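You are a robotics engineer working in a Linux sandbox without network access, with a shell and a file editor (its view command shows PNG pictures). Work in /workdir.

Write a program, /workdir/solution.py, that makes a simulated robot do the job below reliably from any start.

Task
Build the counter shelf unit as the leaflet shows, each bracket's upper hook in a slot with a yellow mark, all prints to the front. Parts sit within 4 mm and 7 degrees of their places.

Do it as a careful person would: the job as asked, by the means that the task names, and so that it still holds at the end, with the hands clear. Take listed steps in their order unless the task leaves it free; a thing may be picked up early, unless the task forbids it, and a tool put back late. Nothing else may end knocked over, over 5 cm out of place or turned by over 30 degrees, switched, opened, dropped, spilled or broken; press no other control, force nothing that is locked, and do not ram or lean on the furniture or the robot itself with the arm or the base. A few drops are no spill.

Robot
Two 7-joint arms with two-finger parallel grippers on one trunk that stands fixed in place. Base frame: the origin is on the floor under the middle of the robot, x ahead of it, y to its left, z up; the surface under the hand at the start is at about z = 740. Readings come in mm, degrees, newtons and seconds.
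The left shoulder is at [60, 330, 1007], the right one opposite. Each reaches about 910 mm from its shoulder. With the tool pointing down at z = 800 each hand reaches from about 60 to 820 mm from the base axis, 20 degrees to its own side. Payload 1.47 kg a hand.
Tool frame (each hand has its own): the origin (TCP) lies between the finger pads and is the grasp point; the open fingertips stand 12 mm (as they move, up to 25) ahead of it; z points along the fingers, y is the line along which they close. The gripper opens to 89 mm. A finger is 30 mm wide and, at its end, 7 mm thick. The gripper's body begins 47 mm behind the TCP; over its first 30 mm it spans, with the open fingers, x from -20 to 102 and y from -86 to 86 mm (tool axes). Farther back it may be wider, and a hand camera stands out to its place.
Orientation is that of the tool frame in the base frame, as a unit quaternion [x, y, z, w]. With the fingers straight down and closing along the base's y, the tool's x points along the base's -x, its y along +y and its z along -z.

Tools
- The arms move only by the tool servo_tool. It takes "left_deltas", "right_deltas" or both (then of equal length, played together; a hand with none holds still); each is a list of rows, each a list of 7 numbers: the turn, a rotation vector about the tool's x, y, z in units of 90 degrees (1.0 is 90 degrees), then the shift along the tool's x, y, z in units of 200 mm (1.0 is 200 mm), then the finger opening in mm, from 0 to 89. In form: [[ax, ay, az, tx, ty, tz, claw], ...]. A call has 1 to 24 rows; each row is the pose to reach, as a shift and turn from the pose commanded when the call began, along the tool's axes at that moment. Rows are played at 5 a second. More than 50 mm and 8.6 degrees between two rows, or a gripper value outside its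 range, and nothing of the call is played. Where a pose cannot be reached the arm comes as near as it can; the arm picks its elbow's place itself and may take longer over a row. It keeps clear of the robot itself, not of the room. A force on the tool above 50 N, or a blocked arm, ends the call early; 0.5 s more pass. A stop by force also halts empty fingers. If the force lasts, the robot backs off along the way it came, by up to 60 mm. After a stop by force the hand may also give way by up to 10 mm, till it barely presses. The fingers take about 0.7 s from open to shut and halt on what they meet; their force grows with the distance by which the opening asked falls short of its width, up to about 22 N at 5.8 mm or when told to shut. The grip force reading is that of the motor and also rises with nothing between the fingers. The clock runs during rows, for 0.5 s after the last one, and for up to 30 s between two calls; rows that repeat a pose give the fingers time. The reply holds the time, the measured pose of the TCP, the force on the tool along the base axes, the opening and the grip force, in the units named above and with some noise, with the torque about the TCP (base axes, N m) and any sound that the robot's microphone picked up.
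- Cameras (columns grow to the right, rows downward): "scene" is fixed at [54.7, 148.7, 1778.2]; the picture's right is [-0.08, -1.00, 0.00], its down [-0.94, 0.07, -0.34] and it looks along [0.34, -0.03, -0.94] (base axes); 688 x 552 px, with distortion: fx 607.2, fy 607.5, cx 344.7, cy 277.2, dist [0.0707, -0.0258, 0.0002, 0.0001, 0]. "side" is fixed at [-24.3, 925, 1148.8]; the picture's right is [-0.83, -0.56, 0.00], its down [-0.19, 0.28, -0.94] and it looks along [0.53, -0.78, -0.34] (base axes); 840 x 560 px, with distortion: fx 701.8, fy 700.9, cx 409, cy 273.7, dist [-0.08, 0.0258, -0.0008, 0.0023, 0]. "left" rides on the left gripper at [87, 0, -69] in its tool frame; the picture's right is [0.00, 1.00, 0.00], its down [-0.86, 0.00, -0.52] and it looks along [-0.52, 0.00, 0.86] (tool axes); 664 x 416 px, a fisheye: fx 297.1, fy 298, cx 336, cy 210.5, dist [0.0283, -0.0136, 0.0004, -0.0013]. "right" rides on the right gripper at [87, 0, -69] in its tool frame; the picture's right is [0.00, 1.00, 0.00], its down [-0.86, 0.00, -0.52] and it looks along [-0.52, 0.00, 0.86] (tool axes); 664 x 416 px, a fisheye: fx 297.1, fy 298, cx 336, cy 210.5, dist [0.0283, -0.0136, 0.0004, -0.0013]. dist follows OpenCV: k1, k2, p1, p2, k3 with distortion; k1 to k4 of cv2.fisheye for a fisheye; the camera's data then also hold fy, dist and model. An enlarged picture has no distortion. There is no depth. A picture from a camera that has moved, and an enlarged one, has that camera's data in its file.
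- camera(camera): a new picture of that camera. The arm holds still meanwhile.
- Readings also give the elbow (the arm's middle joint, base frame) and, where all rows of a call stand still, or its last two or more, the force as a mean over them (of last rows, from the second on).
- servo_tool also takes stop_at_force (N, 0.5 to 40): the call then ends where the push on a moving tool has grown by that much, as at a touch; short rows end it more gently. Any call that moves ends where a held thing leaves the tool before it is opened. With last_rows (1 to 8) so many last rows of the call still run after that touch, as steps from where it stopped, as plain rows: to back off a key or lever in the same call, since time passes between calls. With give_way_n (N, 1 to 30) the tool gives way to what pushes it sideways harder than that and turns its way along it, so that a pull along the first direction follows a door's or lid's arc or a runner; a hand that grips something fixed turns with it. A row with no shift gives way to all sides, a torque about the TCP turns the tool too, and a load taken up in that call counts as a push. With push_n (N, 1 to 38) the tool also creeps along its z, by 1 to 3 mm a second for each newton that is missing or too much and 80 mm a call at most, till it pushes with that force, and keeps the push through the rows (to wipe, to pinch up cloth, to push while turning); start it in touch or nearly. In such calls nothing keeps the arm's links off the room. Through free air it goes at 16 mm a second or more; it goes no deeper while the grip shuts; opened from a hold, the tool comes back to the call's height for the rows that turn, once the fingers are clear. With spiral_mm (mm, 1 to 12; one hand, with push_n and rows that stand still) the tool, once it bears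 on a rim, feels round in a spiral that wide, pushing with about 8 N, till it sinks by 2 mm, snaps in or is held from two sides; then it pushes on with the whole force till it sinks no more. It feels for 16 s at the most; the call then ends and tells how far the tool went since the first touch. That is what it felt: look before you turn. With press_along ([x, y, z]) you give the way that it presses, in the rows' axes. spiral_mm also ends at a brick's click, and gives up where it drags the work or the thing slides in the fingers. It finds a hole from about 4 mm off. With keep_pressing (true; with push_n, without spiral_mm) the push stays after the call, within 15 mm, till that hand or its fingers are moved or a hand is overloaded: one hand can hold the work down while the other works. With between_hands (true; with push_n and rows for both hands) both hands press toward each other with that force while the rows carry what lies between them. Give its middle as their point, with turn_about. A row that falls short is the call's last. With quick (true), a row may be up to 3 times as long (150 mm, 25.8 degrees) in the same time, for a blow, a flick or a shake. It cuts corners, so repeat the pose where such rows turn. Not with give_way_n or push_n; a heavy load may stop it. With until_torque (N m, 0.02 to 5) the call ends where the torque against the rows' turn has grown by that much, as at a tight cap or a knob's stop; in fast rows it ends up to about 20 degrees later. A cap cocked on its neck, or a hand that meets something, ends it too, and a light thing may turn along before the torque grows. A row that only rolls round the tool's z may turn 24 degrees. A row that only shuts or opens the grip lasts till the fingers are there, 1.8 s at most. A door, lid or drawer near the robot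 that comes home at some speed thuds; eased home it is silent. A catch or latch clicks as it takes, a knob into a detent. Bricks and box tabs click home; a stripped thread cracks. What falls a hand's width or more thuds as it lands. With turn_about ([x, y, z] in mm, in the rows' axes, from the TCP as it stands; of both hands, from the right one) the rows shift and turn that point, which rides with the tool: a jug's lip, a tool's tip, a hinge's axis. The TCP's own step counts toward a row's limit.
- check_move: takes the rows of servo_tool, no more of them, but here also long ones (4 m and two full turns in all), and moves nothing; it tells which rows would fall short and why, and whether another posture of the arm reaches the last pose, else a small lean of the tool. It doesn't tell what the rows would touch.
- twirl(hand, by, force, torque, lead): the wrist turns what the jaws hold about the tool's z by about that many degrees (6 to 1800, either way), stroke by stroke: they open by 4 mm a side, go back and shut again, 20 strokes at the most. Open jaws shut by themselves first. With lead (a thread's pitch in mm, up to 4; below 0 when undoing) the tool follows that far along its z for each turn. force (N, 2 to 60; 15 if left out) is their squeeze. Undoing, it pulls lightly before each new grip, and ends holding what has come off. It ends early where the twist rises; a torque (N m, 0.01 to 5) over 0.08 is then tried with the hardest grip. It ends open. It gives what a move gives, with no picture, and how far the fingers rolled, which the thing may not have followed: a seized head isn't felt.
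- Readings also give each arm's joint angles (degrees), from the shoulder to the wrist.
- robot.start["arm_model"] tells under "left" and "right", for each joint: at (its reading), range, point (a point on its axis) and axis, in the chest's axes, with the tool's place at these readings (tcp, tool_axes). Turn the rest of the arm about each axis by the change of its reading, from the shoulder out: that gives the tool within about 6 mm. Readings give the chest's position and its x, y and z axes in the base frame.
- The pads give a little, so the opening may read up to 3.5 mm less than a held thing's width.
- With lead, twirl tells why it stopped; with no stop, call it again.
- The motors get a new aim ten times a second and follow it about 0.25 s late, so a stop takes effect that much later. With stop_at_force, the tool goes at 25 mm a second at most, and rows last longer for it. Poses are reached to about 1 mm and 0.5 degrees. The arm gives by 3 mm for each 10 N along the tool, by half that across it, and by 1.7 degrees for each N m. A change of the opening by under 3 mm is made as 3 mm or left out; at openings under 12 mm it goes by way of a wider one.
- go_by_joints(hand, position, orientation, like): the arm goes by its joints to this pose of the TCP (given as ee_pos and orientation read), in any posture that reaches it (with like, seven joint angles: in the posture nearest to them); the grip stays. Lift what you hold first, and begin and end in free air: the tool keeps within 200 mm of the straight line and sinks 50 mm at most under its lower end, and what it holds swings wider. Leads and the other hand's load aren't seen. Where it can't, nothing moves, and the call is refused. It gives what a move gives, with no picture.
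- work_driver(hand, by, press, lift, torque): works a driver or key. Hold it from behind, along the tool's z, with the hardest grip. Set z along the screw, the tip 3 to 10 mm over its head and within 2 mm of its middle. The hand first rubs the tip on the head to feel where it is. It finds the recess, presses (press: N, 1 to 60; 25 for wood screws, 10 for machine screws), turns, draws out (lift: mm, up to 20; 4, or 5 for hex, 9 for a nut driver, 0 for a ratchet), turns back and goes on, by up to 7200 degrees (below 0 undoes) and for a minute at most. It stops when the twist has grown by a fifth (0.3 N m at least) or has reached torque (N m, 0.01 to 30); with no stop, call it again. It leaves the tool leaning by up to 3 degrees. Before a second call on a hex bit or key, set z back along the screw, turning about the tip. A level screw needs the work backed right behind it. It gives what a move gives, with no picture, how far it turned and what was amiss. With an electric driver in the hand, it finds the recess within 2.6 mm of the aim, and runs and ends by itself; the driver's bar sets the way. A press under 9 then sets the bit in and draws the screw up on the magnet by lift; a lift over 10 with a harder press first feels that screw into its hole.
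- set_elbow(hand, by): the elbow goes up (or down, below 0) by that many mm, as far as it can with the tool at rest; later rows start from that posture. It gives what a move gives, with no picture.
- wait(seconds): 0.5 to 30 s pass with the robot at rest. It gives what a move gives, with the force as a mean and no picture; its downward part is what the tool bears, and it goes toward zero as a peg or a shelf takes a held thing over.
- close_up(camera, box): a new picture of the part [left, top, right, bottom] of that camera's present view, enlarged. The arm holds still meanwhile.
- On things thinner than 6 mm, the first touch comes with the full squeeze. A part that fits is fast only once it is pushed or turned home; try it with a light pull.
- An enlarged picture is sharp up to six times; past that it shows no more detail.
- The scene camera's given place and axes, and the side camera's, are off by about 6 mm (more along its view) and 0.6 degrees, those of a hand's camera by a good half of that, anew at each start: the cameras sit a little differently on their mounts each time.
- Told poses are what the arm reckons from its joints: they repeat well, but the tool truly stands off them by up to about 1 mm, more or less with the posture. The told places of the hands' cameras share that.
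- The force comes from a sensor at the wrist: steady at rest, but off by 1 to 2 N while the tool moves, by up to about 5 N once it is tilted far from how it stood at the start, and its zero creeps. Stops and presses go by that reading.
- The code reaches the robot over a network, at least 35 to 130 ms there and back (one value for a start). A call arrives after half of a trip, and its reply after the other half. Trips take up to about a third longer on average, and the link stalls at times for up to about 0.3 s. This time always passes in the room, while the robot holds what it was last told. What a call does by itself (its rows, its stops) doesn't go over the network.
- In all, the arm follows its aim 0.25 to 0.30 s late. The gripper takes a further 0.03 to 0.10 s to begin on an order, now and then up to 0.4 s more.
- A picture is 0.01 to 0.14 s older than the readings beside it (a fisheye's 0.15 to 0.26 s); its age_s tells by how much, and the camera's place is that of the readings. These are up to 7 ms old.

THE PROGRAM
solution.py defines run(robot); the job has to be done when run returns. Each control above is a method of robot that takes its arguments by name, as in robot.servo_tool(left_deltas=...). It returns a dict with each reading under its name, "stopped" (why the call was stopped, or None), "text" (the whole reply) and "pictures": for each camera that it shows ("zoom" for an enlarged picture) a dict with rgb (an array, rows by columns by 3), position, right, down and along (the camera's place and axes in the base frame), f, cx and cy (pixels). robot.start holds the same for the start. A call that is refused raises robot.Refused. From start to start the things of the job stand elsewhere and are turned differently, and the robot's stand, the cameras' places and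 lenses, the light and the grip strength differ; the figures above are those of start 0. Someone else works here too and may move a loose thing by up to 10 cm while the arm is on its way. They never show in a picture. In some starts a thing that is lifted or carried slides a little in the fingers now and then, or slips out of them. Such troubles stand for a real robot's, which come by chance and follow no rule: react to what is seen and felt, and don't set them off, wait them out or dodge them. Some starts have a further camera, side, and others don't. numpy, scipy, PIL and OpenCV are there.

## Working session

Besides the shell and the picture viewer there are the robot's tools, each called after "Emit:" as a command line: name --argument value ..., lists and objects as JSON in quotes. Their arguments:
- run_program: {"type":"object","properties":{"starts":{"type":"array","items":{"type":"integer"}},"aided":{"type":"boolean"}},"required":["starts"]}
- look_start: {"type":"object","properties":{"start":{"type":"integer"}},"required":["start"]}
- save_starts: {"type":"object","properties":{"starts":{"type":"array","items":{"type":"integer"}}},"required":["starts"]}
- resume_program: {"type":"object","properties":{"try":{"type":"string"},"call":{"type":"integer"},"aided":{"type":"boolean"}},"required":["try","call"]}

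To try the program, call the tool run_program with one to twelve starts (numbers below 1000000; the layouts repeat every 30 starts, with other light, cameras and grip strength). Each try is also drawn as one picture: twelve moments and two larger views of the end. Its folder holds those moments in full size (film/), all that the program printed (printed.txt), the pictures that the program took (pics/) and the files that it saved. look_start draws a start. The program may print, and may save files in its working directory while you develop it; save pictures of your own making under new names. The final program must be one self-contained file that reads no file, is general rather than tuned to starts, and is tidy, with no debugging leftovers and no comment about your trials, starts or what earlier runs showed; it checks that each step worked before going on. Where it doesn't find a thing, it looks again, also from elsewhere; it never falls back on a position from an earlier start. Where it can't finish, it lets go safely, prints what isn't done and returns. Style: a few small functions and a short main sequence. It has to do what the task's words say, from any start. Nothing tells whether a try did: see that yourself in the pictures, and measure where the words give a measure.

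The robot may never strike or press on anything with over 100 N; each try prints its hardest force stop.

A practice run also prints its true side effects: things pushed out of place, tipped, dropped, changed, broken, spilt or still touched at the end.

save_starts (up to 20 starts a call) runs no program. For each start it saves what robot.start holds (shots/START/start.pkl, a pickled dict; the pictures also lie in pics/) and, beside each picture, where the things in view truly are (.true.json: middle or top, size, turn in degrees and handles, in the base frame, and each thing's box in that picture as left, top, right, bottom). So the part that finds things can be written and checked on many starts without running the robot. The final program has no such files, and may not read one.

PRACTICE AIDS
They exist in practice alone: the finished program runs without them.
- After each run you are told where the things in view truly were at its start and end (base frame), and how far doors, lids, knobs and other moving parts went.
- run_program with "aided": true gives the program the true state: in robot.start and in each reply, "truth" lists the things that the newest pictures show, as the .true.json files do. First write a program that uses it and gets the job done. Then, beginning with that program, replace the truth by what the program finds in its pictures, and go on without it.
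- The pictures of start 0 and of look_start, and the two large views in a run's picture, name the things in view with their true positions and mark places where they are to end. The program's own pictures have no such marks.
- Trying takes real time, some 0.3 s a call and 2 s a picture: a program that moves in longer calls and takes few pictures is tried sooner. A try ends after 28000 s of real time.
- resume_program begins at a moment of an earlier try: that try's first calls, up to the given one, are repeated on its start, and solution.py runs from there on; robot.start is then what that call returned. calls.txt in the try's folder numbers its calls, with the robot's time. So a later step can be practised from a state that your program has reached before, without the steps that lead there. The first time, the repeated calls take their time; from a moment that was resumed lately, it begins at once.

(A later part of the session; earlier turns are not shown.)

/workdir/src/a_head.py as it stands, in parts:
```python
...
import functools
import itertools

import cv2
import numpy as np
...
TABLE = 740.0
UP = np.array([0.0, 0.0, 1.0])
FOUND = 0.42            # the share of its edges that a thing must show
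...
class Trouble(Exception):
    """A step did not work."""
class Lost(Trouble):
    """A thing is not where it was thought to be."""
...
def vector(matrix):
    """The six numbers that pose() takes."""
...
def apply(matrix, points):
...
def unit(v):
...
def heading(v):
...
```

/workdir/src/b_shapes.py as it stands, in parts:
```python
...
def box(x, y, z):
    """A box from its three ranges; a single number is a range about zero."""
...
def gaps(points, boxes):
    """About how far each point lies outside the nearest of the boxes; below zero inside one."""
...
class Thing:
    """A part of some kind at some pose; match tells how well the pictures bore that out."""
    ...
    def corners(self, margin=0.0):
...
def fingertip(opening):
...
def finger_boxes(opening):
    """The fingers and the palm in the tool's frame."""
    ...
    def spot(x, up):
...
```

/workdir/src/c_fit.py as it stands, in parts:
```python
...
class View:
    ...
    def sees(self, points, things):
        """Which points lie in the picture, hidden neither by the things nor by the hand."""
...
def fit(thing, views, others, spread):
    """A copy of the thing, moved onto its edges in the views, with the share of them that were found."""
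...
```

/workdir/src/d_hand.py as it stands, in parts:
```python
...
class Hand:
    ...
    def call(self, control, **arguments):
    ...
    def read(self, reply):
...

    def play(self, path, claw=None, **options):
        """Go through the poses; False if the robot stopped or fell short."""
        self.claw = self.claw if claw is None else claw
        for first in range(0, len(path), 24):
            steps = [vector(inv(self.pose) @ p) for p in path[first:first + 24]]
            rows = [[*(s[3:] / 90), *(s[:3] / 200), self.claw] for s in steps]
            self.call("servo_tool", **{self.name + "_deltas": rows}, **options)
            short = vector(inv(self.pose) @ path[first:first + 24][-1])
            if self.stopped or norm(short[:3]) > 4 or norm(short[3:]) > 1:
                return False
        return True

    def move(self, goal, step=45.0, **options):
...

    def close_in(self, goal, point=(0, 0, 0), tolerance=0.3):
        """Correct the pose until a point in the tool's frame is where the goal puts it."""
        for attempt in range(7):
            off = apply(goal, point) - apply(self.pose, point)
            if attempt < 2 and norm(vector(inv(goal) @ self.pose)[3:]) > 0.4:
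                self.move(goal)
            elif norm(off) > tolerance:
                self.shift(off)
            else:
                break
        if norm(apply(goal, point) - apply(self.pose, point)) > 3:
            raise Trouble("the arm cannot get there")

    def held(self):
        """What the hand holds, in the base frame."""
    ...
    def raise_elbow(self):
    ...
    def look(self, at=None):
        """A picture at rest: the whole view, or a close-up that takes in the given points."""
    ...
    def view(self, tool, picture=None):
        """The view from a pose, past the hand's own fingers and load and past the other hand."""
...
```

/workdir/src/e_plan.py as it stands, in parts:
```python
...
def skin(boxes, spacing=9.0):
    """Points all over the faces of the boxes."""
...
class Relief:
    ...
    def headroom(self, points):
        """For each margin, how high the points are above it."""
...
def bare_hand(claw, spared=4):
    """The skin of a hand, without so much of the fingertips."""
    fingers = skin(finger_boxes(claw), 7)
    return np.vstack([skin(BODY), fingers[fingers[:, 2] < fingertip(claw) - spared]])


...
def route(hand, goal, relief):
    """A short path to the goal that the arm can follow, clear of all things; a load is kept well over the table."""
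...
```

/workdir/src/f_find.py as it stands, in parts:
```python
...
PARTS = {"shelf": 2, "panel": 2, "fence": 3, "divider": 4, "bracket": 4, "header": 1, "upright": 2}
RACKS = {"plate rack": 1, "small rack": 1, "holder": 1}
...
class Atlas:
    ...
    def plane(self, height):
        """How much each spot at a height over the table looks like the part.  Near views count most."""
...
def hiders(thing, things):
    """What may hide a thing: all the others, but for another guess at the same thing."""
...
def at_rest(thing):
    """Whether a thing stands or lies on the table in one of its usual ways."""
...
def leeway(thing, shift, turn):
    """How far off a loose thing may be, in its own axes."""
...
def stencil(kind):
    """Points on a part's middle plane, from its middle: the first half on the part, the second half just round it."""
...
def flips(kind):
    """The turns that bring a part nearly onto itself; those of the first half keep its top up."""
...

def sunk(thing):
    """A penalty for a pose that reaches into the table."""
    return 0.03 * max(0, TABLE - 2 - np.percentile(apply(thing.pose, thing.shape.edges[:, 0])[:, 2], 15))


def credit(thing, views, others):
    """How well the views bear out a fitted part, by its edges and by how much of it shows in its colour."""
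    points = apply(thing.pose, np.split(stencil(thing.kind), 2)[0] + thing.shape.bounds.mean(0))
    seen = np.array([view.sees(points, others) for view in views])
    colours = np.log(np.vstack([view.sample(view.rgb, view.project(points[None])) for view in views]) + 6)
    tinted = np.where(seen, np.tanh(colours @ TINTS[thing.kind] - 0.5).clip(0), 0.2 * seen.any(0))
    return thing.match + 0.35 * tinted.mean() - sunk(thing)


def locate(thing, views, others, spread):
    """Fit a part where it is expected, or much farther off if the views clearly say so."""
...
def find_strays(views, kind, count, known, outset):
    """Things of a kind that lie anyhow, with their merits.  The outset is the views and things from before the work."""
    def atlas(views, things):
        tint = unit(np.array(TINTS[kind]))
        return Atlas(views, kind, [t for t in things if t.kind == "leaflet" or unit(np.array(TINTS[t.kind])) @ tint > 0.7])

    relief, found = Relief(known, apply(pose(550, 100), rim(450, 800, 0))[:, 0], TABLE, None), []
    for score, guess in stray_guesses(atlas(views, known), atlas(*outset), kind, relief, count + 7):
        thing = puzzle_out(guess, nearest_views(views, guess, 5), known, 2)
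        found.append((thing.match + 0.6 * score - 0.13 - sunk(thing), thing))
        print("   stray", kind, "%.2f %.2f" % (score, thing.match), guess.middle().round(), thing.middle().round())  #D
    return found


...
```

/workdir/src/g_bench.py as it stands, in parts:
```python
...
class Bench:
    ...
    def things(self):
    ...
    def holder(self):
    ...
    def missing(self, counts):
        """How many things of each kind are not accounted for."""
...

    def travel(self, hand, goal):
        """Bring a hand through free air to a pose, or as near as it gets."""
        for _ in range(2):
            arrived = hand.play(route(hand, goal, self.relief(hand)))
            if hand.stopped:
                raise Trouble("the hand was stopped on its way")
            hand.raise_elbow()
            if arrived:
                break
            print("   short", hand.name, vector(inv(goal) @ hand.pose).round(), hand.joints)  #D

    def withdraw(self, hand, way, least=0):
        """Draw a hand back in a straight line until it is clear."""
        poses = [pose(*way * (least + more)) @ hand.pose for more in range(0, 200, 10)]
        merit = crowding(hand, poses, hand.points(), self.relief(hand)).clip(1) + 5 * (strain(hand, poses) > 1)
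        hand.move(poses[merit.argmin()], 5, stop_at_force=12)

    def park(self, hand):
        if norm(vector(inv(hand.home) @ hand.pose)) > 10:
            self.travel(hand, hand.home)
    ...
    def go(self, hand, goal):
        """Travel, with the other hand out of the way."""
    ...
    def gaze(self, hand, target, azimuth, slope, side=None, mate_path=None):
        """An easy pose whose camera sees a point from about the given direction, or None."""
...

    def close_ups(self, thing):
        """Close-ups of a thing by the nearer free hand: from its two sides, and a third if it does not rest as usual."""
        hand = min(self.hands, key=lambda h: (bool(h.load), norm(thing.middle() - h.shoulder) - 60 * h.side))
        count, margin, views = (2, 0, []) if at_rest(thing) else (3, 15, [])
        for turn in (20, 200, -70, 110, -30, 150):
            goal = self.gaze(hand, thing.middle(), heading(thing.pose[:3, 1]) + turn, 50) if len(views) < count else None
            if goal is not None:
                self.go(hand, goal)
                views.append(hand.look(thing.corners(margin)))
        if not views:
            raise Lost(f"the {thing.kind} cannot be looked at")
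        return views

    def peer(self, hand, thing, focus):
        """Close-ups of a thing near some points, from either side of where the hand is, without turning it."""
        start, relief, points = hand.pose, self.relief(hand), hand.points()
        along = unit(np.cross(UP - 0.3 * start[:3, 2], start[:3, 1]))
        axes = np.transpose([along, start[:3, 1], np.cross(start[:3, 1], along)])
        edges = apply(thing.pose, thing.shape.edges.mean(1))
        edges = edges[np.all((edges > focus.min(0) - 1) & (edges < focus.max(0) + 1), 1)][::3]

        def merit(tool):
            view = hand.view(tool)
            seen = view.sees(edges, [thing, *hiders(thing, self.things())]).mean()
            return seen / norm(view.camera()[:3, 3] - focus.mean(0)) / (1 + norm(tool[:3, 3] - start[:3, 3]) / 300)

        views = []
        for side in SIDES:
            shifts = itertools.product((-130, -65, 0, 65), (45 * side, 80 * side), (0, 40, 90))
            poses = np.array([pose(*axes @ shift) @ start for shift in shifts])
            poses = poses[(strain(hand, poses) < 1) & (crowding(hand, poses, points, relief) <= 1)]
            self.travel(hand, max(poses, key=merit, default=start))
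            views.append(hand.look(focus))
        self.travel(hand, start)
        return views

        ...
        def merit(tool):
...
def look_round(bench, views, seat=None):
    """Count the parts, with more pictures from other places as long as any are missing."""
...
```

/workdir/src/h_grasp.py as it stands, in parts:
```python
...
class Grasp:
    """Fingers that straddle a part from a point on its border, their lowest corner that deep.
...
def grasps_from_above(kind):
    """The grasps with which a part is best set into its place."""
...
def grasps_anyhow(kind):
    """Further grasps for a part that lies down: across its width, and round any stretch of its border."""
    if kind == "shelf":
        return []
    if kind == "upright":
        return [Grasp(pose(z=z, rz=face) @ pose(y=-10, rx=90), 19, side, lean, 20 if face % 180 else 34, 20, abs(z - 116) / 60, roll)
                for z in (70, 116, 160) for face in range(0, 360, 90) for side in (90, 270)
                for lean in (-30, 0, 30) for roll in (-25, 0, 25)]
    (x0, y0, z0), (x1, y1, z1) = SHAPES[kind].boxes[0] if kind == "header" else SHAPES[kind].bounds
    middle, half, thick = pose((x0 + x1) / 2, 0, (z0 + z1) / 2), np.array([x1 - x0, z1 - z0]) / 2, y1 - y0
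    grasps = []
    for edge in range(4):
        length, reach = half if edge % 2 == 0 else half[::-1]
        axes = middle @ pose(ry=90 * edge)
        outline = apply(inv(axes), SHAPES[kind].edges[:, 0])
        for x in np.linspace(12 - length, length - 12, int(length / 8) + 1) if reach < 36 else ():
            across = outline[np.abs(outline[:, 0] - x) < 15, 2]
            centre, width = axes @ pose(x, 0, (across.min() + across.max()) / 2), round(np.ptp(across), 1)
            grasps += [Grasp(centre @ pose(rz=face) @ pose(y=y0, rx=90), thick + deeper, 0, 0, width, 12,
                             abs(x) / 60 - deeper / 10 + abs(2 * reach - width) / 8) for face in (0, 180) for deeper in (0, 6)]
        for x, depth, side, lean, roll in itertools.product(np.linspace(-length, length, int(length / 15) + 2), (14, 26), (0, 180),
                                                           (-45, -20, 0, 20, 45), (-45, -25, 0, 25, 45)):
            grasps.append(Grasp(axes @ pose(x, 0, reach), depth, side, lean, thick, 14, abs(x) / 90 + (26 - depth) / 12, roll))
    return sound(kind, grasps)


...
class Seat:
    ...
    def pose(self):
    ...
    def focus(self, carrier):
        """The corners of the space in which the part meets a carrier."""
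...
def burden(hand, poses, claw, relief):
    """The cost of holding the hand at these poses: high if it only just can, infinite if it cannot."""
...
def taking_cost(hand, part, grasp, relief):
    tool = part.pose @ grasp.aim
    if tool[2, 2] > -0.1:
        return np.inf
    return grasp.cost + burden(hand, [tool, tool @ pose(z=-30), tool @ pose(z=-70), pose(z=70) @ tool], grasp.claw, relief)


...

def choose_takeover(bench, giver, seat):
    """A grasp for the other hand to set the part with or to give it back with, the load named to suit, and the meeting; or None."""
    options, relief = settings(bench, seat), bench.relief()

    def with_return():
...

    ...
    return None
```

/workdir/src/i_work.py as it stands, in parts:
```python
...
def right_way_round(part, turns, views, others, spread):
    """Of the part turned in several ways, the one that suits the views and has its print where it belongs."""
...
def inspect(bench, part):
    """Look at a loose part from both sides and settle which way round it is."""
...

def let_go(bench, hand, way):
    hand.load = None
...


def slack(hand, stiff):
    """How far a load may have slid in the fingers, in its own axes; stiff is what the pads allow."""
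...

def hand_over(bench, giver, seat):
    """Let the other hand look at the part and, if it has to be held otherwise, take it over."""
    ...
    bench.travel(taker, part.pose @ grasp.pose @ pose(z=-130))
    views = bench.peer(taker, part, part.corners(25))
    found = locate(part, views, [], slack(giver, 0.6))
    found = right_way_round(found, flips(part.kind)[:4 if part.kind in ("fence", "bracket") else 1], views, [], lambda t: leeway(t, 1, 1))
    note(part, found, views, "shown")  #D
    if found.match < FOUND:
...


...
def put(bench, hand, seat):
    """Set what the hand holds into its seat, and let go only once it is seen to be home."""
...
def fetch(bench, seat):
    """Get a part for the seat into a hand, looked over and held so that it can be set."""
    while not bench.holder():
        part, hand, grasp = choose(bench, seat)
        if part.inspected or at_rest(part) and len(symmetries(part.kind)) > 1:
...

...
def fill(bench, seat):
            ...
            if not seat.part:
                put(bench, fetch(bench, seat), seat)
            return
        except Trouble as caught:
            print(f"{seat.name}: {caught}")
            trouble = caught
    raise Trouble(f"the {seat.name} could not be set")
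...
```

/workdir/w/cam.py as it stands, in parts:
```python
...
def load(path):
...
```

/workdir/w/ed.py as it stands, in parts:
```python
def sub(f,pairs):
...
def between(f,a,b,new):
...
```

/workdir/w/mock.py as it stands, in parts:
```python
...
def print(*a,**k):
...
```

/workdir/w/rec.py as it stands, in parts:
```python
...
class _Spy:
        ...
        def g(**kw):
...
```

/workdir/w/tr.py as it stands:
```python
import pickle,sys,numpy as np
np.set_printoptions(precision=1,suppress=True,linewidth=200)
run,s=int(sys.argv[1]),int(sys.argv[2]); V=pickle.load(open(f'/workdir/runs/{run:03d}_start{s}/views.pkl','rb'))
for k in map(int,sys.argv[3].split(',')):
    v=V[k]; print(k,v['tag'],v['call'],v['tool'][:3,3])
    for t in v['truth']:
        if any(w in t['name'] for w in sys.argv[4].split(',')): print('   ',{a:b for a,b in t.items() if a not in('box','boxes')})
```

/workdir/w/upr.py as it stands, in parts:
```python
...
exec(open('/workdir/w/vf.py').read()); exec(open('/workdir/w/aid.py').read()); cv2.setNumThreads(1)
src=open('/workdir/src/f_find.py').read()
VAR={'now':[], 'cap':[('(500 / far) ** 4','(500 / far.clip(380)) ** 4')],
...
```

```bash
cd /workdir; grep -l "check_move" runs/*/calls.txt | head; grep -h -i "fall short\|falls short\|would" runs/00*/printed.txt runs/01*/printed.txt 2>/dev/null | sort | uniq -c | sort -rn | head -12 | cut -c1-420; grep -h "short" runs/03[34]_*/log.txt | sed 's/[][,]/ /g' | awk '{d=sqrt($3*$3+$4*$4+$5*$5); a=sqrt($6*$6+$7*$7+$8*$8); if ((d>10||a>5) && ($9<174&&$9>-174)) print}' | cut -c1-140 | head -30
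```

```text
runs/007_start2/calls.txt
runs/021_start19/calls.txt
      1 CHECK {'stopped': None, 'text': 'right hand would fall short: row 2 (row 2: joint 7 at its end (1 is at the shoulder); short by 66.0 mm and 0.0 degrees; no clear posture reaches the last pose from here; it does with the tool turned by [0.0, -30.0, 0.0] degrees about the base axes)', 'right hand would fall short': 'row 2 (row 2: joint 7 at its end (1 is at the shoulder); short by 66.0 mm and 0.0 degrees; no cl
      1 CHECK {'stopped': None, 'text': 'right hand would fall short: row 2 (row 2: joint 2, 7 at its end (1 is at the shoulder); short by 0.0 mm and 31.0 degrees; another posture of the arm reaches the last pose)', 'right hand would fall short': 'row 2 (row 2: joint 2, 7 at its end (1 is at the shoulder); short by 0.0 mm and 31.0 degrees; another posture of the arm reaches the last pose)', 'pictures': {}}
   short left  -43. -43.  -9.   2.   1.  13.   4.5  -81.2  8.0  165.4  8.8  86.7  173.7 
   short left  -44. -43. -10.   2.   1.  13.   4.5  -81.0  8.0  165.3  8.8  86.7  173.7 
   short right   24.  34. -12.   4.  -2.   2.   5.4  -66.0  -23.9  160.4  14.4  98.0  -126.4 
   short right   24.  35. -13.   5.  -2.   2.   5.6  -65.9  -23.7  160.1  14.4  98.2  -126.3 
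   short right   -39. -155.  -52.    2.    2.   44.   82.2  -21.2  -23.2  145.6  -25.9  50.8  -61.0 
   short left   13.  -1. -13.  -2.  -2.  -7.   171.0  10.8  -174.8  149.5  -1.3  39.8  -175.0 
   short left   11.  -2. -11.  -2.  -1.  -6.   170.9  10.0  -174.5  148.9  -1.9  40.0  -175.1 
   short left  180.  97.   3.   0. -12.  -0.   4.7  -107.7  -34.4  168.9  -3.6  95.4  -52.4 
   short left  180.  98.   3.   0. -12.  -0.   4.8  -107.7  -34.4  168.9  -3.7  95.4  -52.4 
   short right    -7. -263.  -98.    2.    2.   62.   -7.1  4.0  65.3  121.8  -17.4  50.7  -57.9 
   short left   13. -13.   7.   0.  -2.  -0.   75.5  -17.2  28.0  145.3  -50.6  91.2  149.8 
   short left  -411.  155.  136.   28.   30.  128.   52.1  -95.7  22.0  169.0  -13.3  94.4  -44.1 
   short left  -411.  155.  136.   28.   30.  128.   52.1  -95.7  22.0  169.0  -13.3  94.4  -44.1 
   short left   0.  1.  0. -0. -0. 10.   -50.6  -98.4  4.2  149.9  80.3  98.2  175.4 
   short left   0.  2. -0. -0. -0. 10.   -50.5  -98.3  4.2  149.9  80.3  98.1  175.4 
   short left  -30.  25.  14.   0.   4. -42.   31.6  -84.1  -22.6  167.4  -22.1  88.8  -131.4 
   short left  -30.  25.  14.   0.   4. -42.   31.6  -84.0  -22.6  167.4  -22.1  88.8  -131.4 
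   short right   8. 30.  6. -0. -3.  1.   77.3  -13.1  24.6  134.3  -59.9  84.5  123.9 
   short right   8. 30.  6. -0. -3.  1.   77.4  -13.2  24.6  134.3  -59.9  84.4  124.0 
   short left  -33.   6.  13.  -1.   3. -34.   -1.8  -79.9  -9.3  168.6  -8.5  84.6  -150.1 
   short left  -33.   6.  13.  -1.   3. -34.   -1.8  -79.7  -9.3  168.5  -8.4  84.5  -150.0 
   short right   -7. 216. -83.  -0.   0.  -0.   -76.3  -53.4  -9.9  106.3  88.9  151.3  175.4 
   short right   -7. 218. -86.   0.   0.  -0.   -76.1  -52.8  -10.1  105.3  88.8  151.4  175.2 
   short right  -208. -146.  -65.   21.  -19.   60.   141.8  -87.4  6.6  100.0  -58.9  156.7  -175.3 
   short right   137. -136.   -1.   -8.    5.   94.   45.4  -87.9  -3.9  167.1  -26.6  94.1  -121.0 
   short right   136. -135.   -1.   -8.    5.   94.   45.7  -88.3  -3.8  167.3  -26.5  94.1  -121.3 
   short left  -32.  -4. -21.   0.  -0.  -0.   20.4  -93.6  -14.4  163.8  -26.9  92.6  -145.9 
   short left  -32.  -4. -21.   0.   0.  -0.   20.4  -93.6  -14.5  163.8  -26.9  92.6  -146.0 
   short right    65. -119.   -8.   -6.    4.   68.   24.2  -87.2  7.0  170.3  -12.3  83.4  -146.5 
   short right    66. -118.   -8.   -6.    4.   68.   24.2  -87.3  7.1  170.4  -12.3  83.5  -146.4 
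```

```bash
cd /workdir; grep -n "gone\|^\[(\|stray fence\|: the\|^== " runs/034_start200/log.txt | awk -F: '$1<780' | python3 -c "
import sys,re
for l in sys.stdin:
    if ':[(' in l: print(l.split(':')[0], re.findall(r\"\('fen', [^)]*\)\",l), l[l.rfind('{'):].strip())
    else: print(l[:110].rstrip())
" | head -90
```

```text
1 ["('fen', 0.56, 284, -146, 761)", "('fen', 0.56, 368, -144, 762)", "('fen', 0.54, 325, -144, 761)"] {}
2 ["('fen', 0.56, 366, -144, 761)", "('fen', 0.56, 282, -145, 761)", "('fen', 0.56, 324, -143, 761)"] {}
3 ["('fen', 0.56)", "('fen', 0.56)", "('fen', 0.56)"] 
4:== left upright call 63 t 134.3 cpu 70
18:   [120] stop: stopped in row 20 (left hand): the force on the tool changed by as much as was a
23:== right upright call 132 t 267.6 cpu 80
37:   [189] stop: stopped in row 20 (right hand): the force on the tool changed by as much as was
42:== bottom fence call 202 t 378.6 cpu 90
57:   [260] stop: stopped in row 9 (left hand): the force on the tool changed by as much as was as
59:   [263] stop: stopped in row 5 (left hand): the force on the tool changed by as much as was as
61:   [266] stop: stopped in row 12 (left hand): the force on the tool changed by as much as was a
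67:== lower panel call 280 t 517.2 cpu 111
73:lower panel: the panel was made to fall
74:   gone panel 0.5713436440404236 15.291210737198275
75:   gone divider 0.18911961980529612 1.352652907851093
76:   gone divider 0.3199891429489968 1.2585487007791658
77:   gone divider 0.22065325258739427 1.9943997087478809
78:   gone bracket 0.23835306936110656 0.7955968380383199
79:   gone bracket 0.27049143750339166 1.1948070550625904
80:   gone bracket 0.3713652024372477 0.8694574758810919
111 ["('fen', 0.56, 366, -144, 761)", "('fen', 0.56, 282, -145, 761)", "('fen', 0.56, 422, 118, 777)"] {'divider': 1, 'bracket': 2}
112:   gone bracket 0.27873435952893866 5.601856909237168
131 ["('fen', 0.56, 366, -144, 761)", "('fen', 0.56, 282, -145, 761)", "('fen', 0.56, 422, 118, 777)"] {'bracket': 2}
142 ["('fen', 0.56, 366, -144, 761)", "('fen', 0.56, 282, -145, 761)", "('fen', 0.56, 422, 118, 777)"] {'bracket': 2}
161:   [487] stop: stopped in row 8 (left hand): the force on the tool changed by as much as was as
163:   [490] stop: stopped in row 5 (left hand): the force on the tool changed by as much as was as
165:   [493] stop: stopped in row 4 (left hand): the force on the tool changed by as much as was as
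167:   [496] stop: stopped in row 5 (left hand): the force on the tool changed by as much as was as
169:   [499] stop: stopped in row 5 (left hand): the force on the tool changed by as much as was as
171:   [502] stop: stopped in row 4 (left hand): the force on the tool changed by as much as was as
173:   [505] stop: stopped in row 5 (left hand): the force on the tool changed by as much as was as
175:   [508] stop: stopped in row 4 (left hand): the force on the tool changed by as much as was as
190:   [533] stop: stopped in row 10 (left hand): the force on the tool changed by as much as was a
193:   [540] stop: stopped in row 8 (left hand): the force on the tool changed by as much as was as
195:   [543] stop: stopped in row 5 (left hand): the force on the tool changed by as much as was as
197:   [546] stop: stopped in row 5 (left hand): the force on the tool changed by as much as was as
199:   [549] stop: stopped in row 4 (left hand): the force on the tool changed by as much as was as
201:   [552] stop: stopped in row 5 (left hand): the force on the tool changed by as much as was as
203:   [555] stop: stopped in row 4 (left hand): the force on the tool changed by as much as was as
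205:   [558] stop: stopped in row 5 (left hand): the force on the tool changed by as much as was as
207:   [561] stop: stopped in row 4 (left hand): the force on the tool changed by as much as was as
223:   [592] stop: stopped in row 8 (left hand): the force on the tool changed by as much as was as
225:   [595] stop: stopped in row 4 (left hand): the force on the tool changed by as much as was as
227:   [598] stop: stopped in row 4 (left hand): the force on the tool changed by as much as was as
229:   [601] stop: stopped in row 5 (left hand): the force on the tool changed by as much as was as
231:   [604] stop: stopped in row 4 (left hand): the force on the tool changed by as much as was as
233:   [607] stop: stopped in row 4 (left hand): the force on the tool changed by as much as was as
235:   [610] stop: stopped in row 4 (left hand): the force on the tool changed by as much as was as
237:   [613] stop: stopped in row 4 (left hand): the force on the tool changed by as much as was as
253:   [644] stop: stopped in row 8 (left hand): the force on the tool changed by as much as was as
255:   [647] stop: stopped in row 5 (left hand): the force on the tool changed by as much as was as
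257:   [650] stop: stopped in row 5 (left hand): the force on the tool changed by as much as was as
259:   [653] stop: stopped in row 4 (left hand): the force on the tool changed by as much as was as
261:   [656] stop: stopped in row 5 (left hand): the force on the tool changed by as much as was as
263:   [659] stop: stopped in row 5 (left hand): the force on the tool changed by as much as was as
265:   [662] stop: stopped in row 4 (left hand): the force on the tool changed by as much as was as
267:   [665] stop: stopped in row 4 (left hand): the force on the tool changed by as much as was as
275:lower panel: the lower panel does not go in
286:   [716] stop: stopped in row 8 (left hand): the force on the tool changed by as much as was as
288:   [719] stop: stopped in row 5 (left hand): the force on the tool changed by as much as was as
290:   [722] stop: stopped in row 5 (left hand): the force on the tool changed by as much as was as
292:   [725] stop: stopped in row 5 (left hand): the force on the tool changed by as much as was as
294:   [728] stop: stopped in row 4 (left hand): the force on the tool changed by as much as was as
296:   [731] stop: stopped in row 4 (left hand): the force on the tool changed by as much as was as
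298:   [734] stop: stopped in row 4 (left hand): the force on the tool changed by as much as was as
300:   [737] stop: stopped in row 4 (left hand): the force on the tool changed by as much as was as
315:   [761] stop: stopped in row 8 (left hand): the force on the tool changed by as much as was as
317:   [764] stop: stopped in row 5 (left hand): the force on the tool changed by as much as was as
319:   [767] stop: stopped in row 7 (left hand): the force on the tool changed by as much as was as
321:   [770] stop: stopped in row 7 (left hand): the force on the tool changed by as much as was as
323:   [773] stop: stopped in row 5 (left hand): the force on the tool changed by as much as was as
325:   [776] stop: stopped in row 4 (left hand): the force on the tool changed by as much as was as
327:   [779] stop: stopped in row 4 (left hand): the force on the tool changed by as much as was as
329:   [782] stop: stopped in row 5 (left hand): the force on the tool changed by as much as was as
331:   [785] stop: stopped in row 5 (left hand): the force on the tool changed by as much as was as
334:   [792] stop: stopped in row 9 (left hand): the force on the tool changed by as much as was as
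336:   [795] stop: stopped in row 4 (left hand): the force on the tool changed by as much as was as
338:   [798] stop: stopped in row 5 (left hand): the force on the tool changed by as much as was as
340:   [801] stop: stopped in row 5 (left hand): the force on the tool changed by as much as was as
342:   [804] stop: stopped in row 5 (left hand): the force on the tool changed by as much as was as
344:   [807] stop: stopped in row 5 (left hand): the force on the tool changed by as much as was as
346:   [810] stop: stopped in row 4 (left hand): the force on the tool changed by as much as was as
348:   [813] stop: stopped in row 5 (left hand): the force on the tool changed by as much as was as
363:   [837] stop: stopped in row 11 (left hand): the force on the tool changed by as much as was a
365:   [840] stop: stopped in row 5 (left hand): the force on the tool changed by as much as was as
367:   [843] stop: stopped in row 5 (left hand): the force on the tool changed by as much as was as
369:   [846] stop: stopped in row 3 (left hand): the force on the tool changed by as much as was as
371:   [849] stop: stopped in row 5 (left hand): the force on the tool changed by as much as was as
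373:   [852] stop: stopped in row 5 (left hand): the force on the tool changed by as much as was as
375:   [855] stop: stopped in row 8 (left hand): the force on the tool changed by as much as was as
```

```bash
cd /workdir; OMP_NUM_THREADS=1 python3 w/lv.py 34:200:257,260,262,265,461,463,465,468; python3 w/tr.py 34 200 257 fence | cut -c1-160
```

```text
257 lower fence 1818 [399.4 131.8 909.9]
    {'name': 'price fence', 'centre': [422.0, 119.0, 778.0], 'size': [190.0, 3.0, 30.0], 'yaw': -86.0, 'tilt': 0, 'foot_top_z': [763.0, 793.0]}
```

View /workdir/pics/a.png

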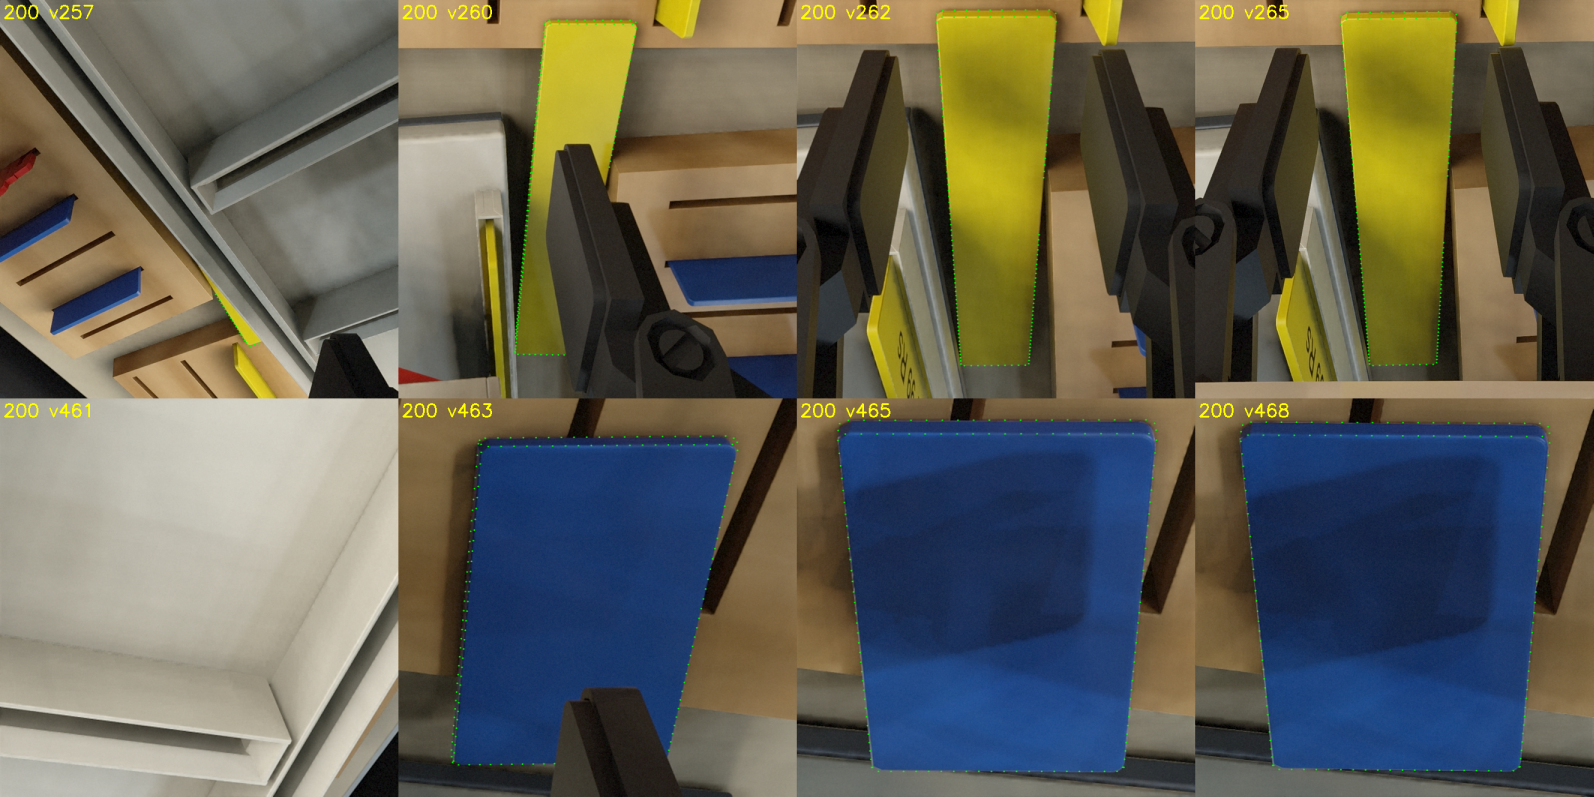

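```bash
cd /workdir; grep -n "gone\|^\[(\|stray fence\|^[a-z ]*: the\|^== \|  fence 0" runs/034_start200/log.txt | awk -F: '$1>560 && $1<780' | python3 -c "
import sys,re
for l in sys.stdin:
    if ':[(' in l: print(l.split(':')[0], re.findall(r\"\('fen', [^)]*\)\",l), l[l.rfind('{'):].strip())
    else: print(l[:110].rstrip())
" | head -70; sed -n 145,160p runs/034_start200/log.txt | cut -c1-130; sed -n 176,189p runs/034_start200/log.txt | cut -c1-130
```

```text
568:lower panel: the panel has slid too far in the fingers
592:== upper panel call 1281 t 2082.2 cpu 458
614:== lower left bracket call 1357 t 2220.6 cpu 484
618:lower left bracket: the bracket is not where it was
619:   gone plate rack 0.6354577220898672 7.247010130788189
620:   gone fence 0.5005911385008319 6.117186140635288
621:   gone fence 0.5120459494784562 6.691818490805323
622:   gone divider 0.360084226009849 13.686658481812314
623:   gone divider 0.26712238656810405 4.00768939522952
624:   gone divider 0.19824442498105888 3.8566218088684114
625:   gone bracket 0.2604526017989557 3.593259546913946
626:   stray fence 0.62 0.51 [ 285. -141.  756.] [ 304. -131.  771.]
627:   stray fence 0.58 0.57 [ 370. -139.  760.] [ 378. -145.  760.]
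628:   stray fence 0.55 0.62 [ 286. -144.  760.] [ 281. -141.  760.]
629:   stray fence 0.52 0.68 [ 287. -158.  760.] [ 288. -157.  741.]
630:   stray fence 0.51 0.57 [ 287. -153.  767.] [ 281. -156.  760.]
631:   stray fence 0.50 0.49 [ 287. -126.  767.] [ 301. -134.  767.]
632:   stray fence 0.49 0.56 [ 370. -141.  755.] [ 361. -135.  764.]
633:   stray fence 0.49 0.57 [ 287. -159.  762.] [ 281. -155.  760.]
634:   stray fence 0.48 0.44 [ 286. -170.  761.] [ 301. -174.  766.]
656 ["('fen', 0.68, 288, -157, 741)", "('fen', 0.62, 281, -141, 760)", "('fen', 0.56, 422, 118, 777)"] {}
668:lower left bracket: the bracket was made to fall
678 ["('fen', 0.68, 288, -157, 741)", "('fen', 0.62, 281, -141, 760)", "('fen', 0.56, 422, 118, 777)"] {}
698:== lower right bracket call 1550 t 2597.8 cpu 626
735:== lower shelf call 1649 t 2730.0 cpu 633
758:== lower fence call 1726 t 2845.2 cpu 640
761:  fit  fence 0.73 [ 0.01 -0.05  0.01 -0.09  0.01 -0.  ] v [238, 239, 240]
764:  fit  fence 0.80 [ 0.65 -0.04 -0.12 -0.09  0.04 -0.08] v [241, 242]
765:  fit  fence 0.86 [ 0.11 -0.03 -0.02  0.1   0.   -0.04] v [243]
768:lower fence: the fence was made to fall
769:   stray fence 0.64 0.49 [ 369. -147.  765.] [ 384. -145.  771.]
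770:   stray fence 0.60 0.76 [399.  42. 752.] [397.  44. 749.]
771:   stray fence 0.59 0.60 [ 369. -131.  755.] [ 382. -135.  765.]
772:   stray fence 0.57 0.76 [400.  45. 746.] [397.  44. 749.]
773:   stray fence 0.56 0.50 [ 370. -161.  770.] [ 356. -157.  766.]
774:   stray fence 0.52 0.76 [400.  38. 759.] [397.  44. 749.]
775:   stray fence 0.52 0.46 [ 371. -155.  772.] [ 364. -150.  785.]
776:   stray fence 0.52 0.76 [401.  41. 759.] [397.  44. 749.]
778 ["('fen', 0.68, 288, -157, 741)", "('fen', 0.76, 397, 44, 749)", "('fen', 0.56, 422, 118, 777)"] {}
 plan left 11.5 [-92.99   0.    72.75 127.28  -0.   127.28] 35 18.384776310850235
  fit  panel 0.79 [-0.06 -0.5   0.14 -0.19  0.2  -0.1 ] v [90, 91]
  fit  panel 0.80 [ 0.19  0.29 -0.05  0.21 -0.1   0.05] v [92]
  gripped 21.7 [ 1.2 -4.9  5. ] [ 0.09  0.    2.28 -0.    0.02 -0.  ]
  inspect panel [(0.7, 0.0)]
  fit shown panel 0.70 [ 0.43  0.22 -2.19  0.18  1.11  0.07] v [93, 94]
  fit  upright 0.74 [ 0.41 -0.24  0.26 -0.03  0.08 -0.12] v [95, 96]
  fit  upright 0.72 [ 0.53 -0.64 -1.34  0.09  0.17 -0.04] v [97, 98]
  fit ref upright 0.59 [-1.01  0.96 -0.76  0.01 -0.02 -0.  ] v [99]
  fit ref upright 0.54 [-1.53 -0.67 -2.05 -0.   -0.01 -0.  ] v [99]
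  fit held panel 0.72 [ 0.78  0.    0.48  0.    0.37 -0.  ] v [99]
   at [ -0.83   0.44 203.28]
  fit ref upright 0.57 [-0.67  0.69 -0.38  0.01 -0.03 -0.  ] v [100]
  fit ref upright 0.55 [-0.49  1.29 -1.23 -0.01 -0.01  0.  ] v [100]
  fit held panel 0.68 [-0.31 -0.   -0.33  0.   -0.08  0.  ] v [100]
  felt [  0.    0.  177.    1.6] at [ -0.33   0.4  177.58] [ 2.   0.7 -0.2]
  felt [ 0.  0. 20.  0.] at [ -2.24  -0.3  142.22] [2.1 0.2 0.6]
  fit ref upright 0.60 [-0.06  0.5   0.94  0.01 -0.02  0.  ] v [101]
  fit ref upright 0.61 [-0.97  1.43  0.26 -0.01 -0.01  0.  ] v [101]
  fit held panel 0.66 [-0.4  -0.   -1.3  -0.   -0.14  0.  ] v [101]
  felt [  0.    0.  177.    1.6] at [  0.05   1.5  177.22] [ 1.7  0.5 -0.5]
  felt [  0.    0.  203.    1.6] at [ -0.22   1.84 202.92] [ 2.3  0.7 -0.3]
  felt [  0.    0.  227.    1.6] at [ -0.09   2.23 226.52] [ 1.9  0.7 -0.3]
  fit ref upright 0.59 [-0.93  0.91 -0.79  0.01 -0.02 -0.  ] v [102]
  fit ref upright 0.54 [-1.6  -0.65 -2.07 -0.   -0.01 -0.  ] v [102]
  fit held panel 0.72 [ 0.21  0.    1.12 -0.    0.23  0.  ] v [102]
   at [ -0.11  -0.02 202.92]
  fit ref upright 0.56 [-0.65  0.61 -0.27  0.01 -0.03 -0.  ] v [103]
  fit ref upright 0.53 [-0.64  1.27  0.11 -0.01 -0.01  0.  ] v [103]
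  fit held panel 0.69 [-0.6   0.   -1.3   0.   -0.02  0.  ] v [103]
```

```bash
cd /workdir; cp -r src old/src_034; cat w/ed.py; cat > /tmp/e1.py <<'E'
exec(open('/workdir/w/ed.py').read())
sub('a_head.py',[("import itertools\n","import itertools\nimport re\n")])
sub('d_hand.py',[
('''    def play(self, path, claw=None, **options):
        """Go through the poses; False if the robot stopped or fell short."""
        self.claw = self.claw if claw is None else claw
        for first in range(0, len(path), 24):
            steps = [vector(inv(self.pose) @ p) for p in path[first:first + 24]]
            rows = [[*(s[3:] / 90), *(s[:3] / 200), self.claw] for s in steps]
            self.call("servo_tool", **{self.name + "_deltas": rows}, **options)
''','''    def rows(self, path):
        steps = [vector(inv(self.pose) @ p) for p in path]
        return {self.name + "_deltas": [[*(s[3:] / 90), *(s[:3] / 200), self.claw] for s in steps]}

    def can_follow(self, path):
        """Whether the arm, from the posture that it is in, would keep near a path."""
        with contextlib.suppress(self.robot.Refused):
            text = self.robot.check_move(**self.rows(path[::-1][::len(path) // 24 + 1][::-1]))["text"]
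            if "short" in text: print("   check", text[:150], self.joints)  #D
            return all(float(mm) < 15 for mm in re.findall(r"short by ([\\d.]+) mm", text))
        return False

    def play(self, path, claw=None, **options):
        """Go through the poses; False if the robot stopped or fell short."""
        self.claw = self.claw if claw is None else claw
        for first in range(0, len(path), 24):
            self.call("servo_tool", **self.rows(path[first:first + 24]), **options)
'''),
('''    def close_in(self,''','''    def pick_way(self, path):
        """Go through the poses one at a time, as long as the arm keeps near them."""
        for goal in path:
            arrived = self.move(goal)
            if self.stopped or norm((goal - self.pose)[:3, 3]) > 15:
                break
        return arrived

    def close_in(self,'''),
('''                self.move(goal)
            elif norm(off) > tolerance:
                self.shift(off)
            else:
                break
''','''                self.move(goal, 5, stop_at_force=15)
            elif norm(off) > tolerance:
                self.shift(off, 5, stop_at_force=15)
            else:
                break
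            if self.stopped:
                raise Trouble("the hand has met something")
'''),
])
sub('e_plan.py',[
('''    """The skin of a hand, without so much of the fingertips."""
    fingers = skin(finger_boxes(claw), 7)
''','''    """The skin of a hand and the plane on which its pads shut, without so much of the fingertips."""
    fingers = skin([*finger_boxes(claw), box(15, 0, (-20, fingertip(claw)))], 7)
''')])
sub('f_find.py',[
('''def sunk(thing):
    """A penalty for a pose that reaches into the table."""
    return 0.03 * max(0, TABLE - 2 - np.percentile(apply(thing.pose, thing.shape.edges[:, 0])[:, 2], 15))
''','''def face(thing):
    """Points on a part's middle plane."""
    return apply(thing.pose, np.split(stencil(thing.kind), 2)[0] + thing.shape.bounds.mean(0))


def sunk(thing, others):
    """A penalty for a pose that reaches into the table, or into a rack otherwise than by its slot."""
    points = apply(thing.pose, thing.shape.edges[:, 0])
    racks = [t for t in others if t.kind in RACKS and not at_rest(thing)]
    buried = sum(np.mean(gaps(apply(inv(t.pose), points.clip((0, -np.inf, TABLE + 8))), t.shape.boxes) < -3) for t in racks)
    return 0.03 * max(0, TABLE - 2 - np.percentile(points[:, 2], 15)) + 0.4 * buried
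'''),
("    points = apply(thing.pose, np.split(stencil(thing.kind), 2)[0] + thing.shape.bounds.mean(0))\n    seen","    points = face(thing)\n    seen"),
("tinted.mean() - sunk(thing)","tinted.mean() - sunk(thing, others)"),
("- 0.13 - sunk(thing)","- 0.13 - sunk(thing, known)"),
])
between('g_bench.py','    def travel(','    def withdraw(','''    def travel(self, hand, goal):
        """Bring a hand through free air to a pose, or as near as it gets; by way of home if its posture hinders it."""
        fresh = goal is hand.home
        for _ in range(2):
            path = route(hand, goal, self.relief(hand))
            sure = len(path) < 4 or hand.can_follow(path)
            if not sure and not fresh:
                self.park(hand)
                path, fresh = route(hand, goal, self.relief(hand)), True
                sure = hand.can_follow(path)
            arrived = hand.play(path) if sure else hand.pick_way(path)
            if hand.stopped:
                raise Trouble("the hand was stopped on its way")
            hand.raise_elbow()
            if arrived:
                break
            print("   short", hand.name, vector(inv(goal) @ hand.pose).round(), hand.joints)  #D

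''')
between('g_bench.py','    def close_ups(','        def merit(tool):\n            view = hand.view','''    def close_ups(self, thing):
        """Close-ups of a thing by the nearer free hand: from its two sides, and a third if it does not rest as usual."""
        hand = min(self.hands, key=lambda h: (bool(h.load), norm(thing.middle() - h.shoulder) - 60 * h.side))
        count, margin, share = (2, 0, 0.15) if at_rest(thing) else (3, 15, 0.5)
        goals = (self.gaze(hand, thing.middle(), heading(thing.pose[:3, 1]) + turn, slope)
                 for slope in (50, 72) for turn in (20, 200, -70, 110, -30, 150))
        shares = {goal.tobytes(): (hand.view(goal).sees(face(thing), hiders(thing, self.things())).mean(), goal)
                  for goal in goals if goal is not None}
        views = []
        for _, goal in sorted(shares.values(), key=lambda option: -min(option[0], share))[:count]:
            self.go(hand, goal)
            views.append(hand.look(thing.corners(margin)))
        if not views:
            raise Lost(f"the {thing.kind} cannot be looked at")
        return views

    def peer(self, hand, thing, focus, asides=(45, 80)):
        """Close-ups of a thing near some points, from either side of where the hand is, without turning it."""
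        start, relief, points = hand.pose, self.relief(hand), hand.points()
        along = unit(np.cross(UP - 0.3 * start[:3, 2], start[:3, 1]))
        axes = np.transpose([along, start[:3, 1], np.cross(start[:3, 1], along)])
        edges = apply(thing.pose, thing.shape.edges.mean(1))
        edges = edges[np.all((edges > focus.min(0) - 1) & (edges < focus.max(0) + 1), 1)][::3]

''')
sub('g_bench.py',[("(45 * side, 80 * side)","np.multiply(asides, side)")])
sub('h_grasp.py',[
('''            grasps += [Grasp(centre @ pose(rz=face) @ pose(y=y0, rx=90), thick + deeper, 0, 0, width, 12,
                             abs(x) / 60 - deeper / 10 + abs(2 * reach - width) / 8) for face in (0, 180) for deeper in (0, 6)]
''','''            grasps += [Grasp(centre @ pose(rz=over) @ pose(y=y0, rx=90), thick, 0, 0, width, 12, abs(x) / 60 + abs(2 * reach - width) / 8)
                       for over in (0, 180)]
'''),
('''[Grasp(pose(z=z, rz=face) @ pose(y=-10, rx=90), 19, side, lean, 20 if face % 180 else 34, 20, abs(z - 116) / 60, roll)
                for z in (70, 116, 160) for face in range(0, 360, 90)''','''[Grasp(pose(z=z, rz=turn) @ pose(y=-10, rx=90), 19, side, lean, 20 if turn % 180 else 34, 20, abs(z - 116) / 60, roll)
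                for z in (70, 116, 160) for turn in range(0, 360, 90)'''),
('''    return grasp.cost + burden(hand, [tool,''','''    sag = (norm((part.middle() - tool[:3, 3])[:2]) / 45) ** 3 * (part.kind == "upright")
    return grasp.cost + sag + burden(hand, [tool,'''),
('''def choose_takeover(''','''def slides(part, relief):
    """The level shifts that are open to a plate that lies down, shortest first, each with the pose in which it then lies flat."""
    normal, middle, points = part.pose[:3, 1] * np.sign(part.pose[2, 1]), part.middle(), face(part)
    flat = pose(*middle, *unit(np.cross(normal, UP)) * np.degrees(np.arccos(min(normal[2], 1)))) @ pose(*-middle) @ part.pose
    shifts = np.array([[far * pose(rz=way)[:3, 0] for way in range(0, 360, 15)] for far in range(0, 220, 5)])
    tracks = points + (shifts - np.multiply.outer(shifts @ normal / normal[2], UP))[:, :, None]
    hits = (relief.headroom(tracks.clip((0, -np.inf, TABLE)))[0] < -2.5).sum(-1)
    free = np.logical_and.accumulate(hits <= hits[0] + 1) & (middle[0] + shifts[..., 0] > relief.brink + 15)
    points, core = face(Thing(part.kind, flat)), middle + skin([box(8, 8, 0)])
    for shift in shifts[2::2][free[2::2]]:
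        ground = middle[2] - relief.headroom(core + shift)[0].max()
        if middle[2] - relief.headroom(points + shift)[0].min() < ground + 2:
            yield shift, Thing(part.kind, pose(*shift[:2], ground + 1.5 - middle[2]) @ flat)


def choose_press(bench, part, shift, relief):
    """The cost, hand and tool pose with which shut fingertips draw a plate along most easily."""
    length, plans = np.ptp(part.shape.bounds[:, 0]), []
    for hand, x, side, lean in itertools.product(bench.hands, length * np.linspace(-0.35, 0.35, 5), range(0, 360, 90), (-25, 0, 25)):
        press = Grasp(pose(*part.middle() + x * part.pose[:3, 0] + 4 * UP), 0, heading(part.pose[:3, 0]) + side, lean, 0, 0, abs(x) / 30)
        poses = [pose(*share * shift + up * UP) @ press.pose for share, up in ((0, 0), (0, 60), (0.3, 0), (0.6, 0), (1, 0), (1, 60))]
        plans.append((press.cost + burden(hand, poses, 0, relief), hand, press.pose))
    return min(plans, key=lambda plan: plan[0])


def choose_slide(bench, part):
    """For a fallen plate that is hard to grip where it lies: hand, tool pose, shift and outcome of a slide that helps; or None."""
    def gripping(thing, grasps):
        return min(taking_cost(hand, thing, grasp, relief) for hand in bench.hands for grasp in grasps)

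    if at_rest(part) or part.kind in ("upright", "shelf") or abs(part.pose[2, 1]) < 0.65:
        return None
    relief, grasps, plan = bench.relief(without=part), grasps_anyhow(part.kind), None
    flatwise = [g for g in grasps if abs(g.aim[1, 2]) > 0.7 and g.depth < 20 and np.abs(g.aim[:3, 0]).max() > 0.99]
    best = gripping(part, grasps + grasps_from_above(part.kind)) - 7
    for shift, outcome in slides(part, relief):
        if norm(shift) / 30 < best and (cost := norm(shift) / 30 + gripping(outcome, flatwise)) < best:
            effort, *press = choose_press(bench, part, shift, relief)
            if cost + effort / 4 < best:
                best, plan = cost + effort / 4, (*press, shift, outcome.pose)
    print(" slide", round(best, 1), plan and (plan[0].name, vector(plan[1]), plan[2], vector(plan[3])))  #D
    return plan


def choose_takeover('''),
])
sub('i_work.py',[
('''    if hand.stopped:
        hand.move(hand.pose @ pose(z=fingertip''','''    if hand.stopped and grasp.depth > 10:
        hand.move(hand.pose @ pose(z=fingertip'''),
('''def let_go(''','''def slide(bench, part):
    """If a fallen plate is hard to grip, draw it under the fingertips to a better spot.  Tells whether it did."""
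    if not (plan := choose_slide(bench, part)):
        return False
    hand, tool, shift, outcome = plan
    hand.claw, legs = 0.0, int(norm(shift) / 40) + 1
    hand.shunned.append(tool)
    bench.go(hand, pose(z=60) @ tool)
    hand.close_in(pose(z=25) @ tool)
    hand.shift((0, 0, -45), 2, stop_at_force=3)
    for _ in range(legs):
        hand.shift(shift / legs, 4, push_n=4, press_along=(-hand.pose[2, :3]).tolist(), stop_at_force=15)
    print("  slid", (hand.pose - tool)[:3, 3], hand.force)  #D
    part.pose = outcome
    bench.withdraw(hand, UP, 50)
    inspect(bench, part)
    return True


def let_go('''),
('''def hand_over(''','''def in_fingers(hand, views):
    """What a hand holds as the views show it: slid a little or, failing that, swung round between the pads."""
    found, spread = locate(hand.held()[0], views, [], slack(hand, 0.6)), slack(hand, 0.6)
    if found.match < FOUND:
        guesses = [Thing(found.kind, hand.pose @ pose(z=10, ry=angle) @ pose(z=-10) @ hand.load.pose) for angle in range(-90, 91, 10)]
        found = max((fit(guess, views, [], 5 * spread) for guess in guesses), key=lambda t: credit(t, views, []))
    return found


def hand_over('''),
('''    views = bench.peer(taker, part, part.corners(25))
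    found = locate(part, views, [], slack(giver, 0.6))
    found = right_way_round(found, flips(part.kind)[:4 if part.kind in ("fence", "bracket") else 1], views, [], lambda t: leeway(t, 1, 1))
''','''    views = bench.peer(taker, part, part.corners(25), (80, 120))
    turns = flips(part.kind)[:4 if part.kind in ("fence", "bracket") else 1]
    found = right_way_round(in_fingers(giver, views), turns, views, [], lambda t: leeway(t, 1, 1))
'''),
('''    while not bench.holder():
        part, hand''','''    for part in [t for t in bench.loose if t.kind == seat.kind] * 3:
        if not bench.holder():
            slide(bench, part)
    while not bench.holder():
        part, hand'''),
('''                put(bench, fetch(bench, seat), seat)
            return
''','''                put(bench, fetch(bench, seat), seat)
            if trouble and bench.missing(PARTS):
                look_round(bench, [])
            return
'''),
])
E
python3 /tmp/e1.py && ./b.sh dev && python3 w/names.py
```

```text
def sub(f,pairs):
    s=open('/workdir/src/'+f).read()
    for a,b in pairs:
        assert s.count(a)==1,(f,a,s.count(a)); s=s.replace(a,b)
    open('/workdir/src/'+f,'w').write(s)
def between(f,a,b,new):
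    s=open('/workdir/src/'+f).read(); i=s.index(a); j=s.index(b,i) if b else len(s)
    open('/workdir/src/'+f,'w').write(s[:i]+new+s[j:])
2053 solution.py
unused globals []
unused def __getattr__
```

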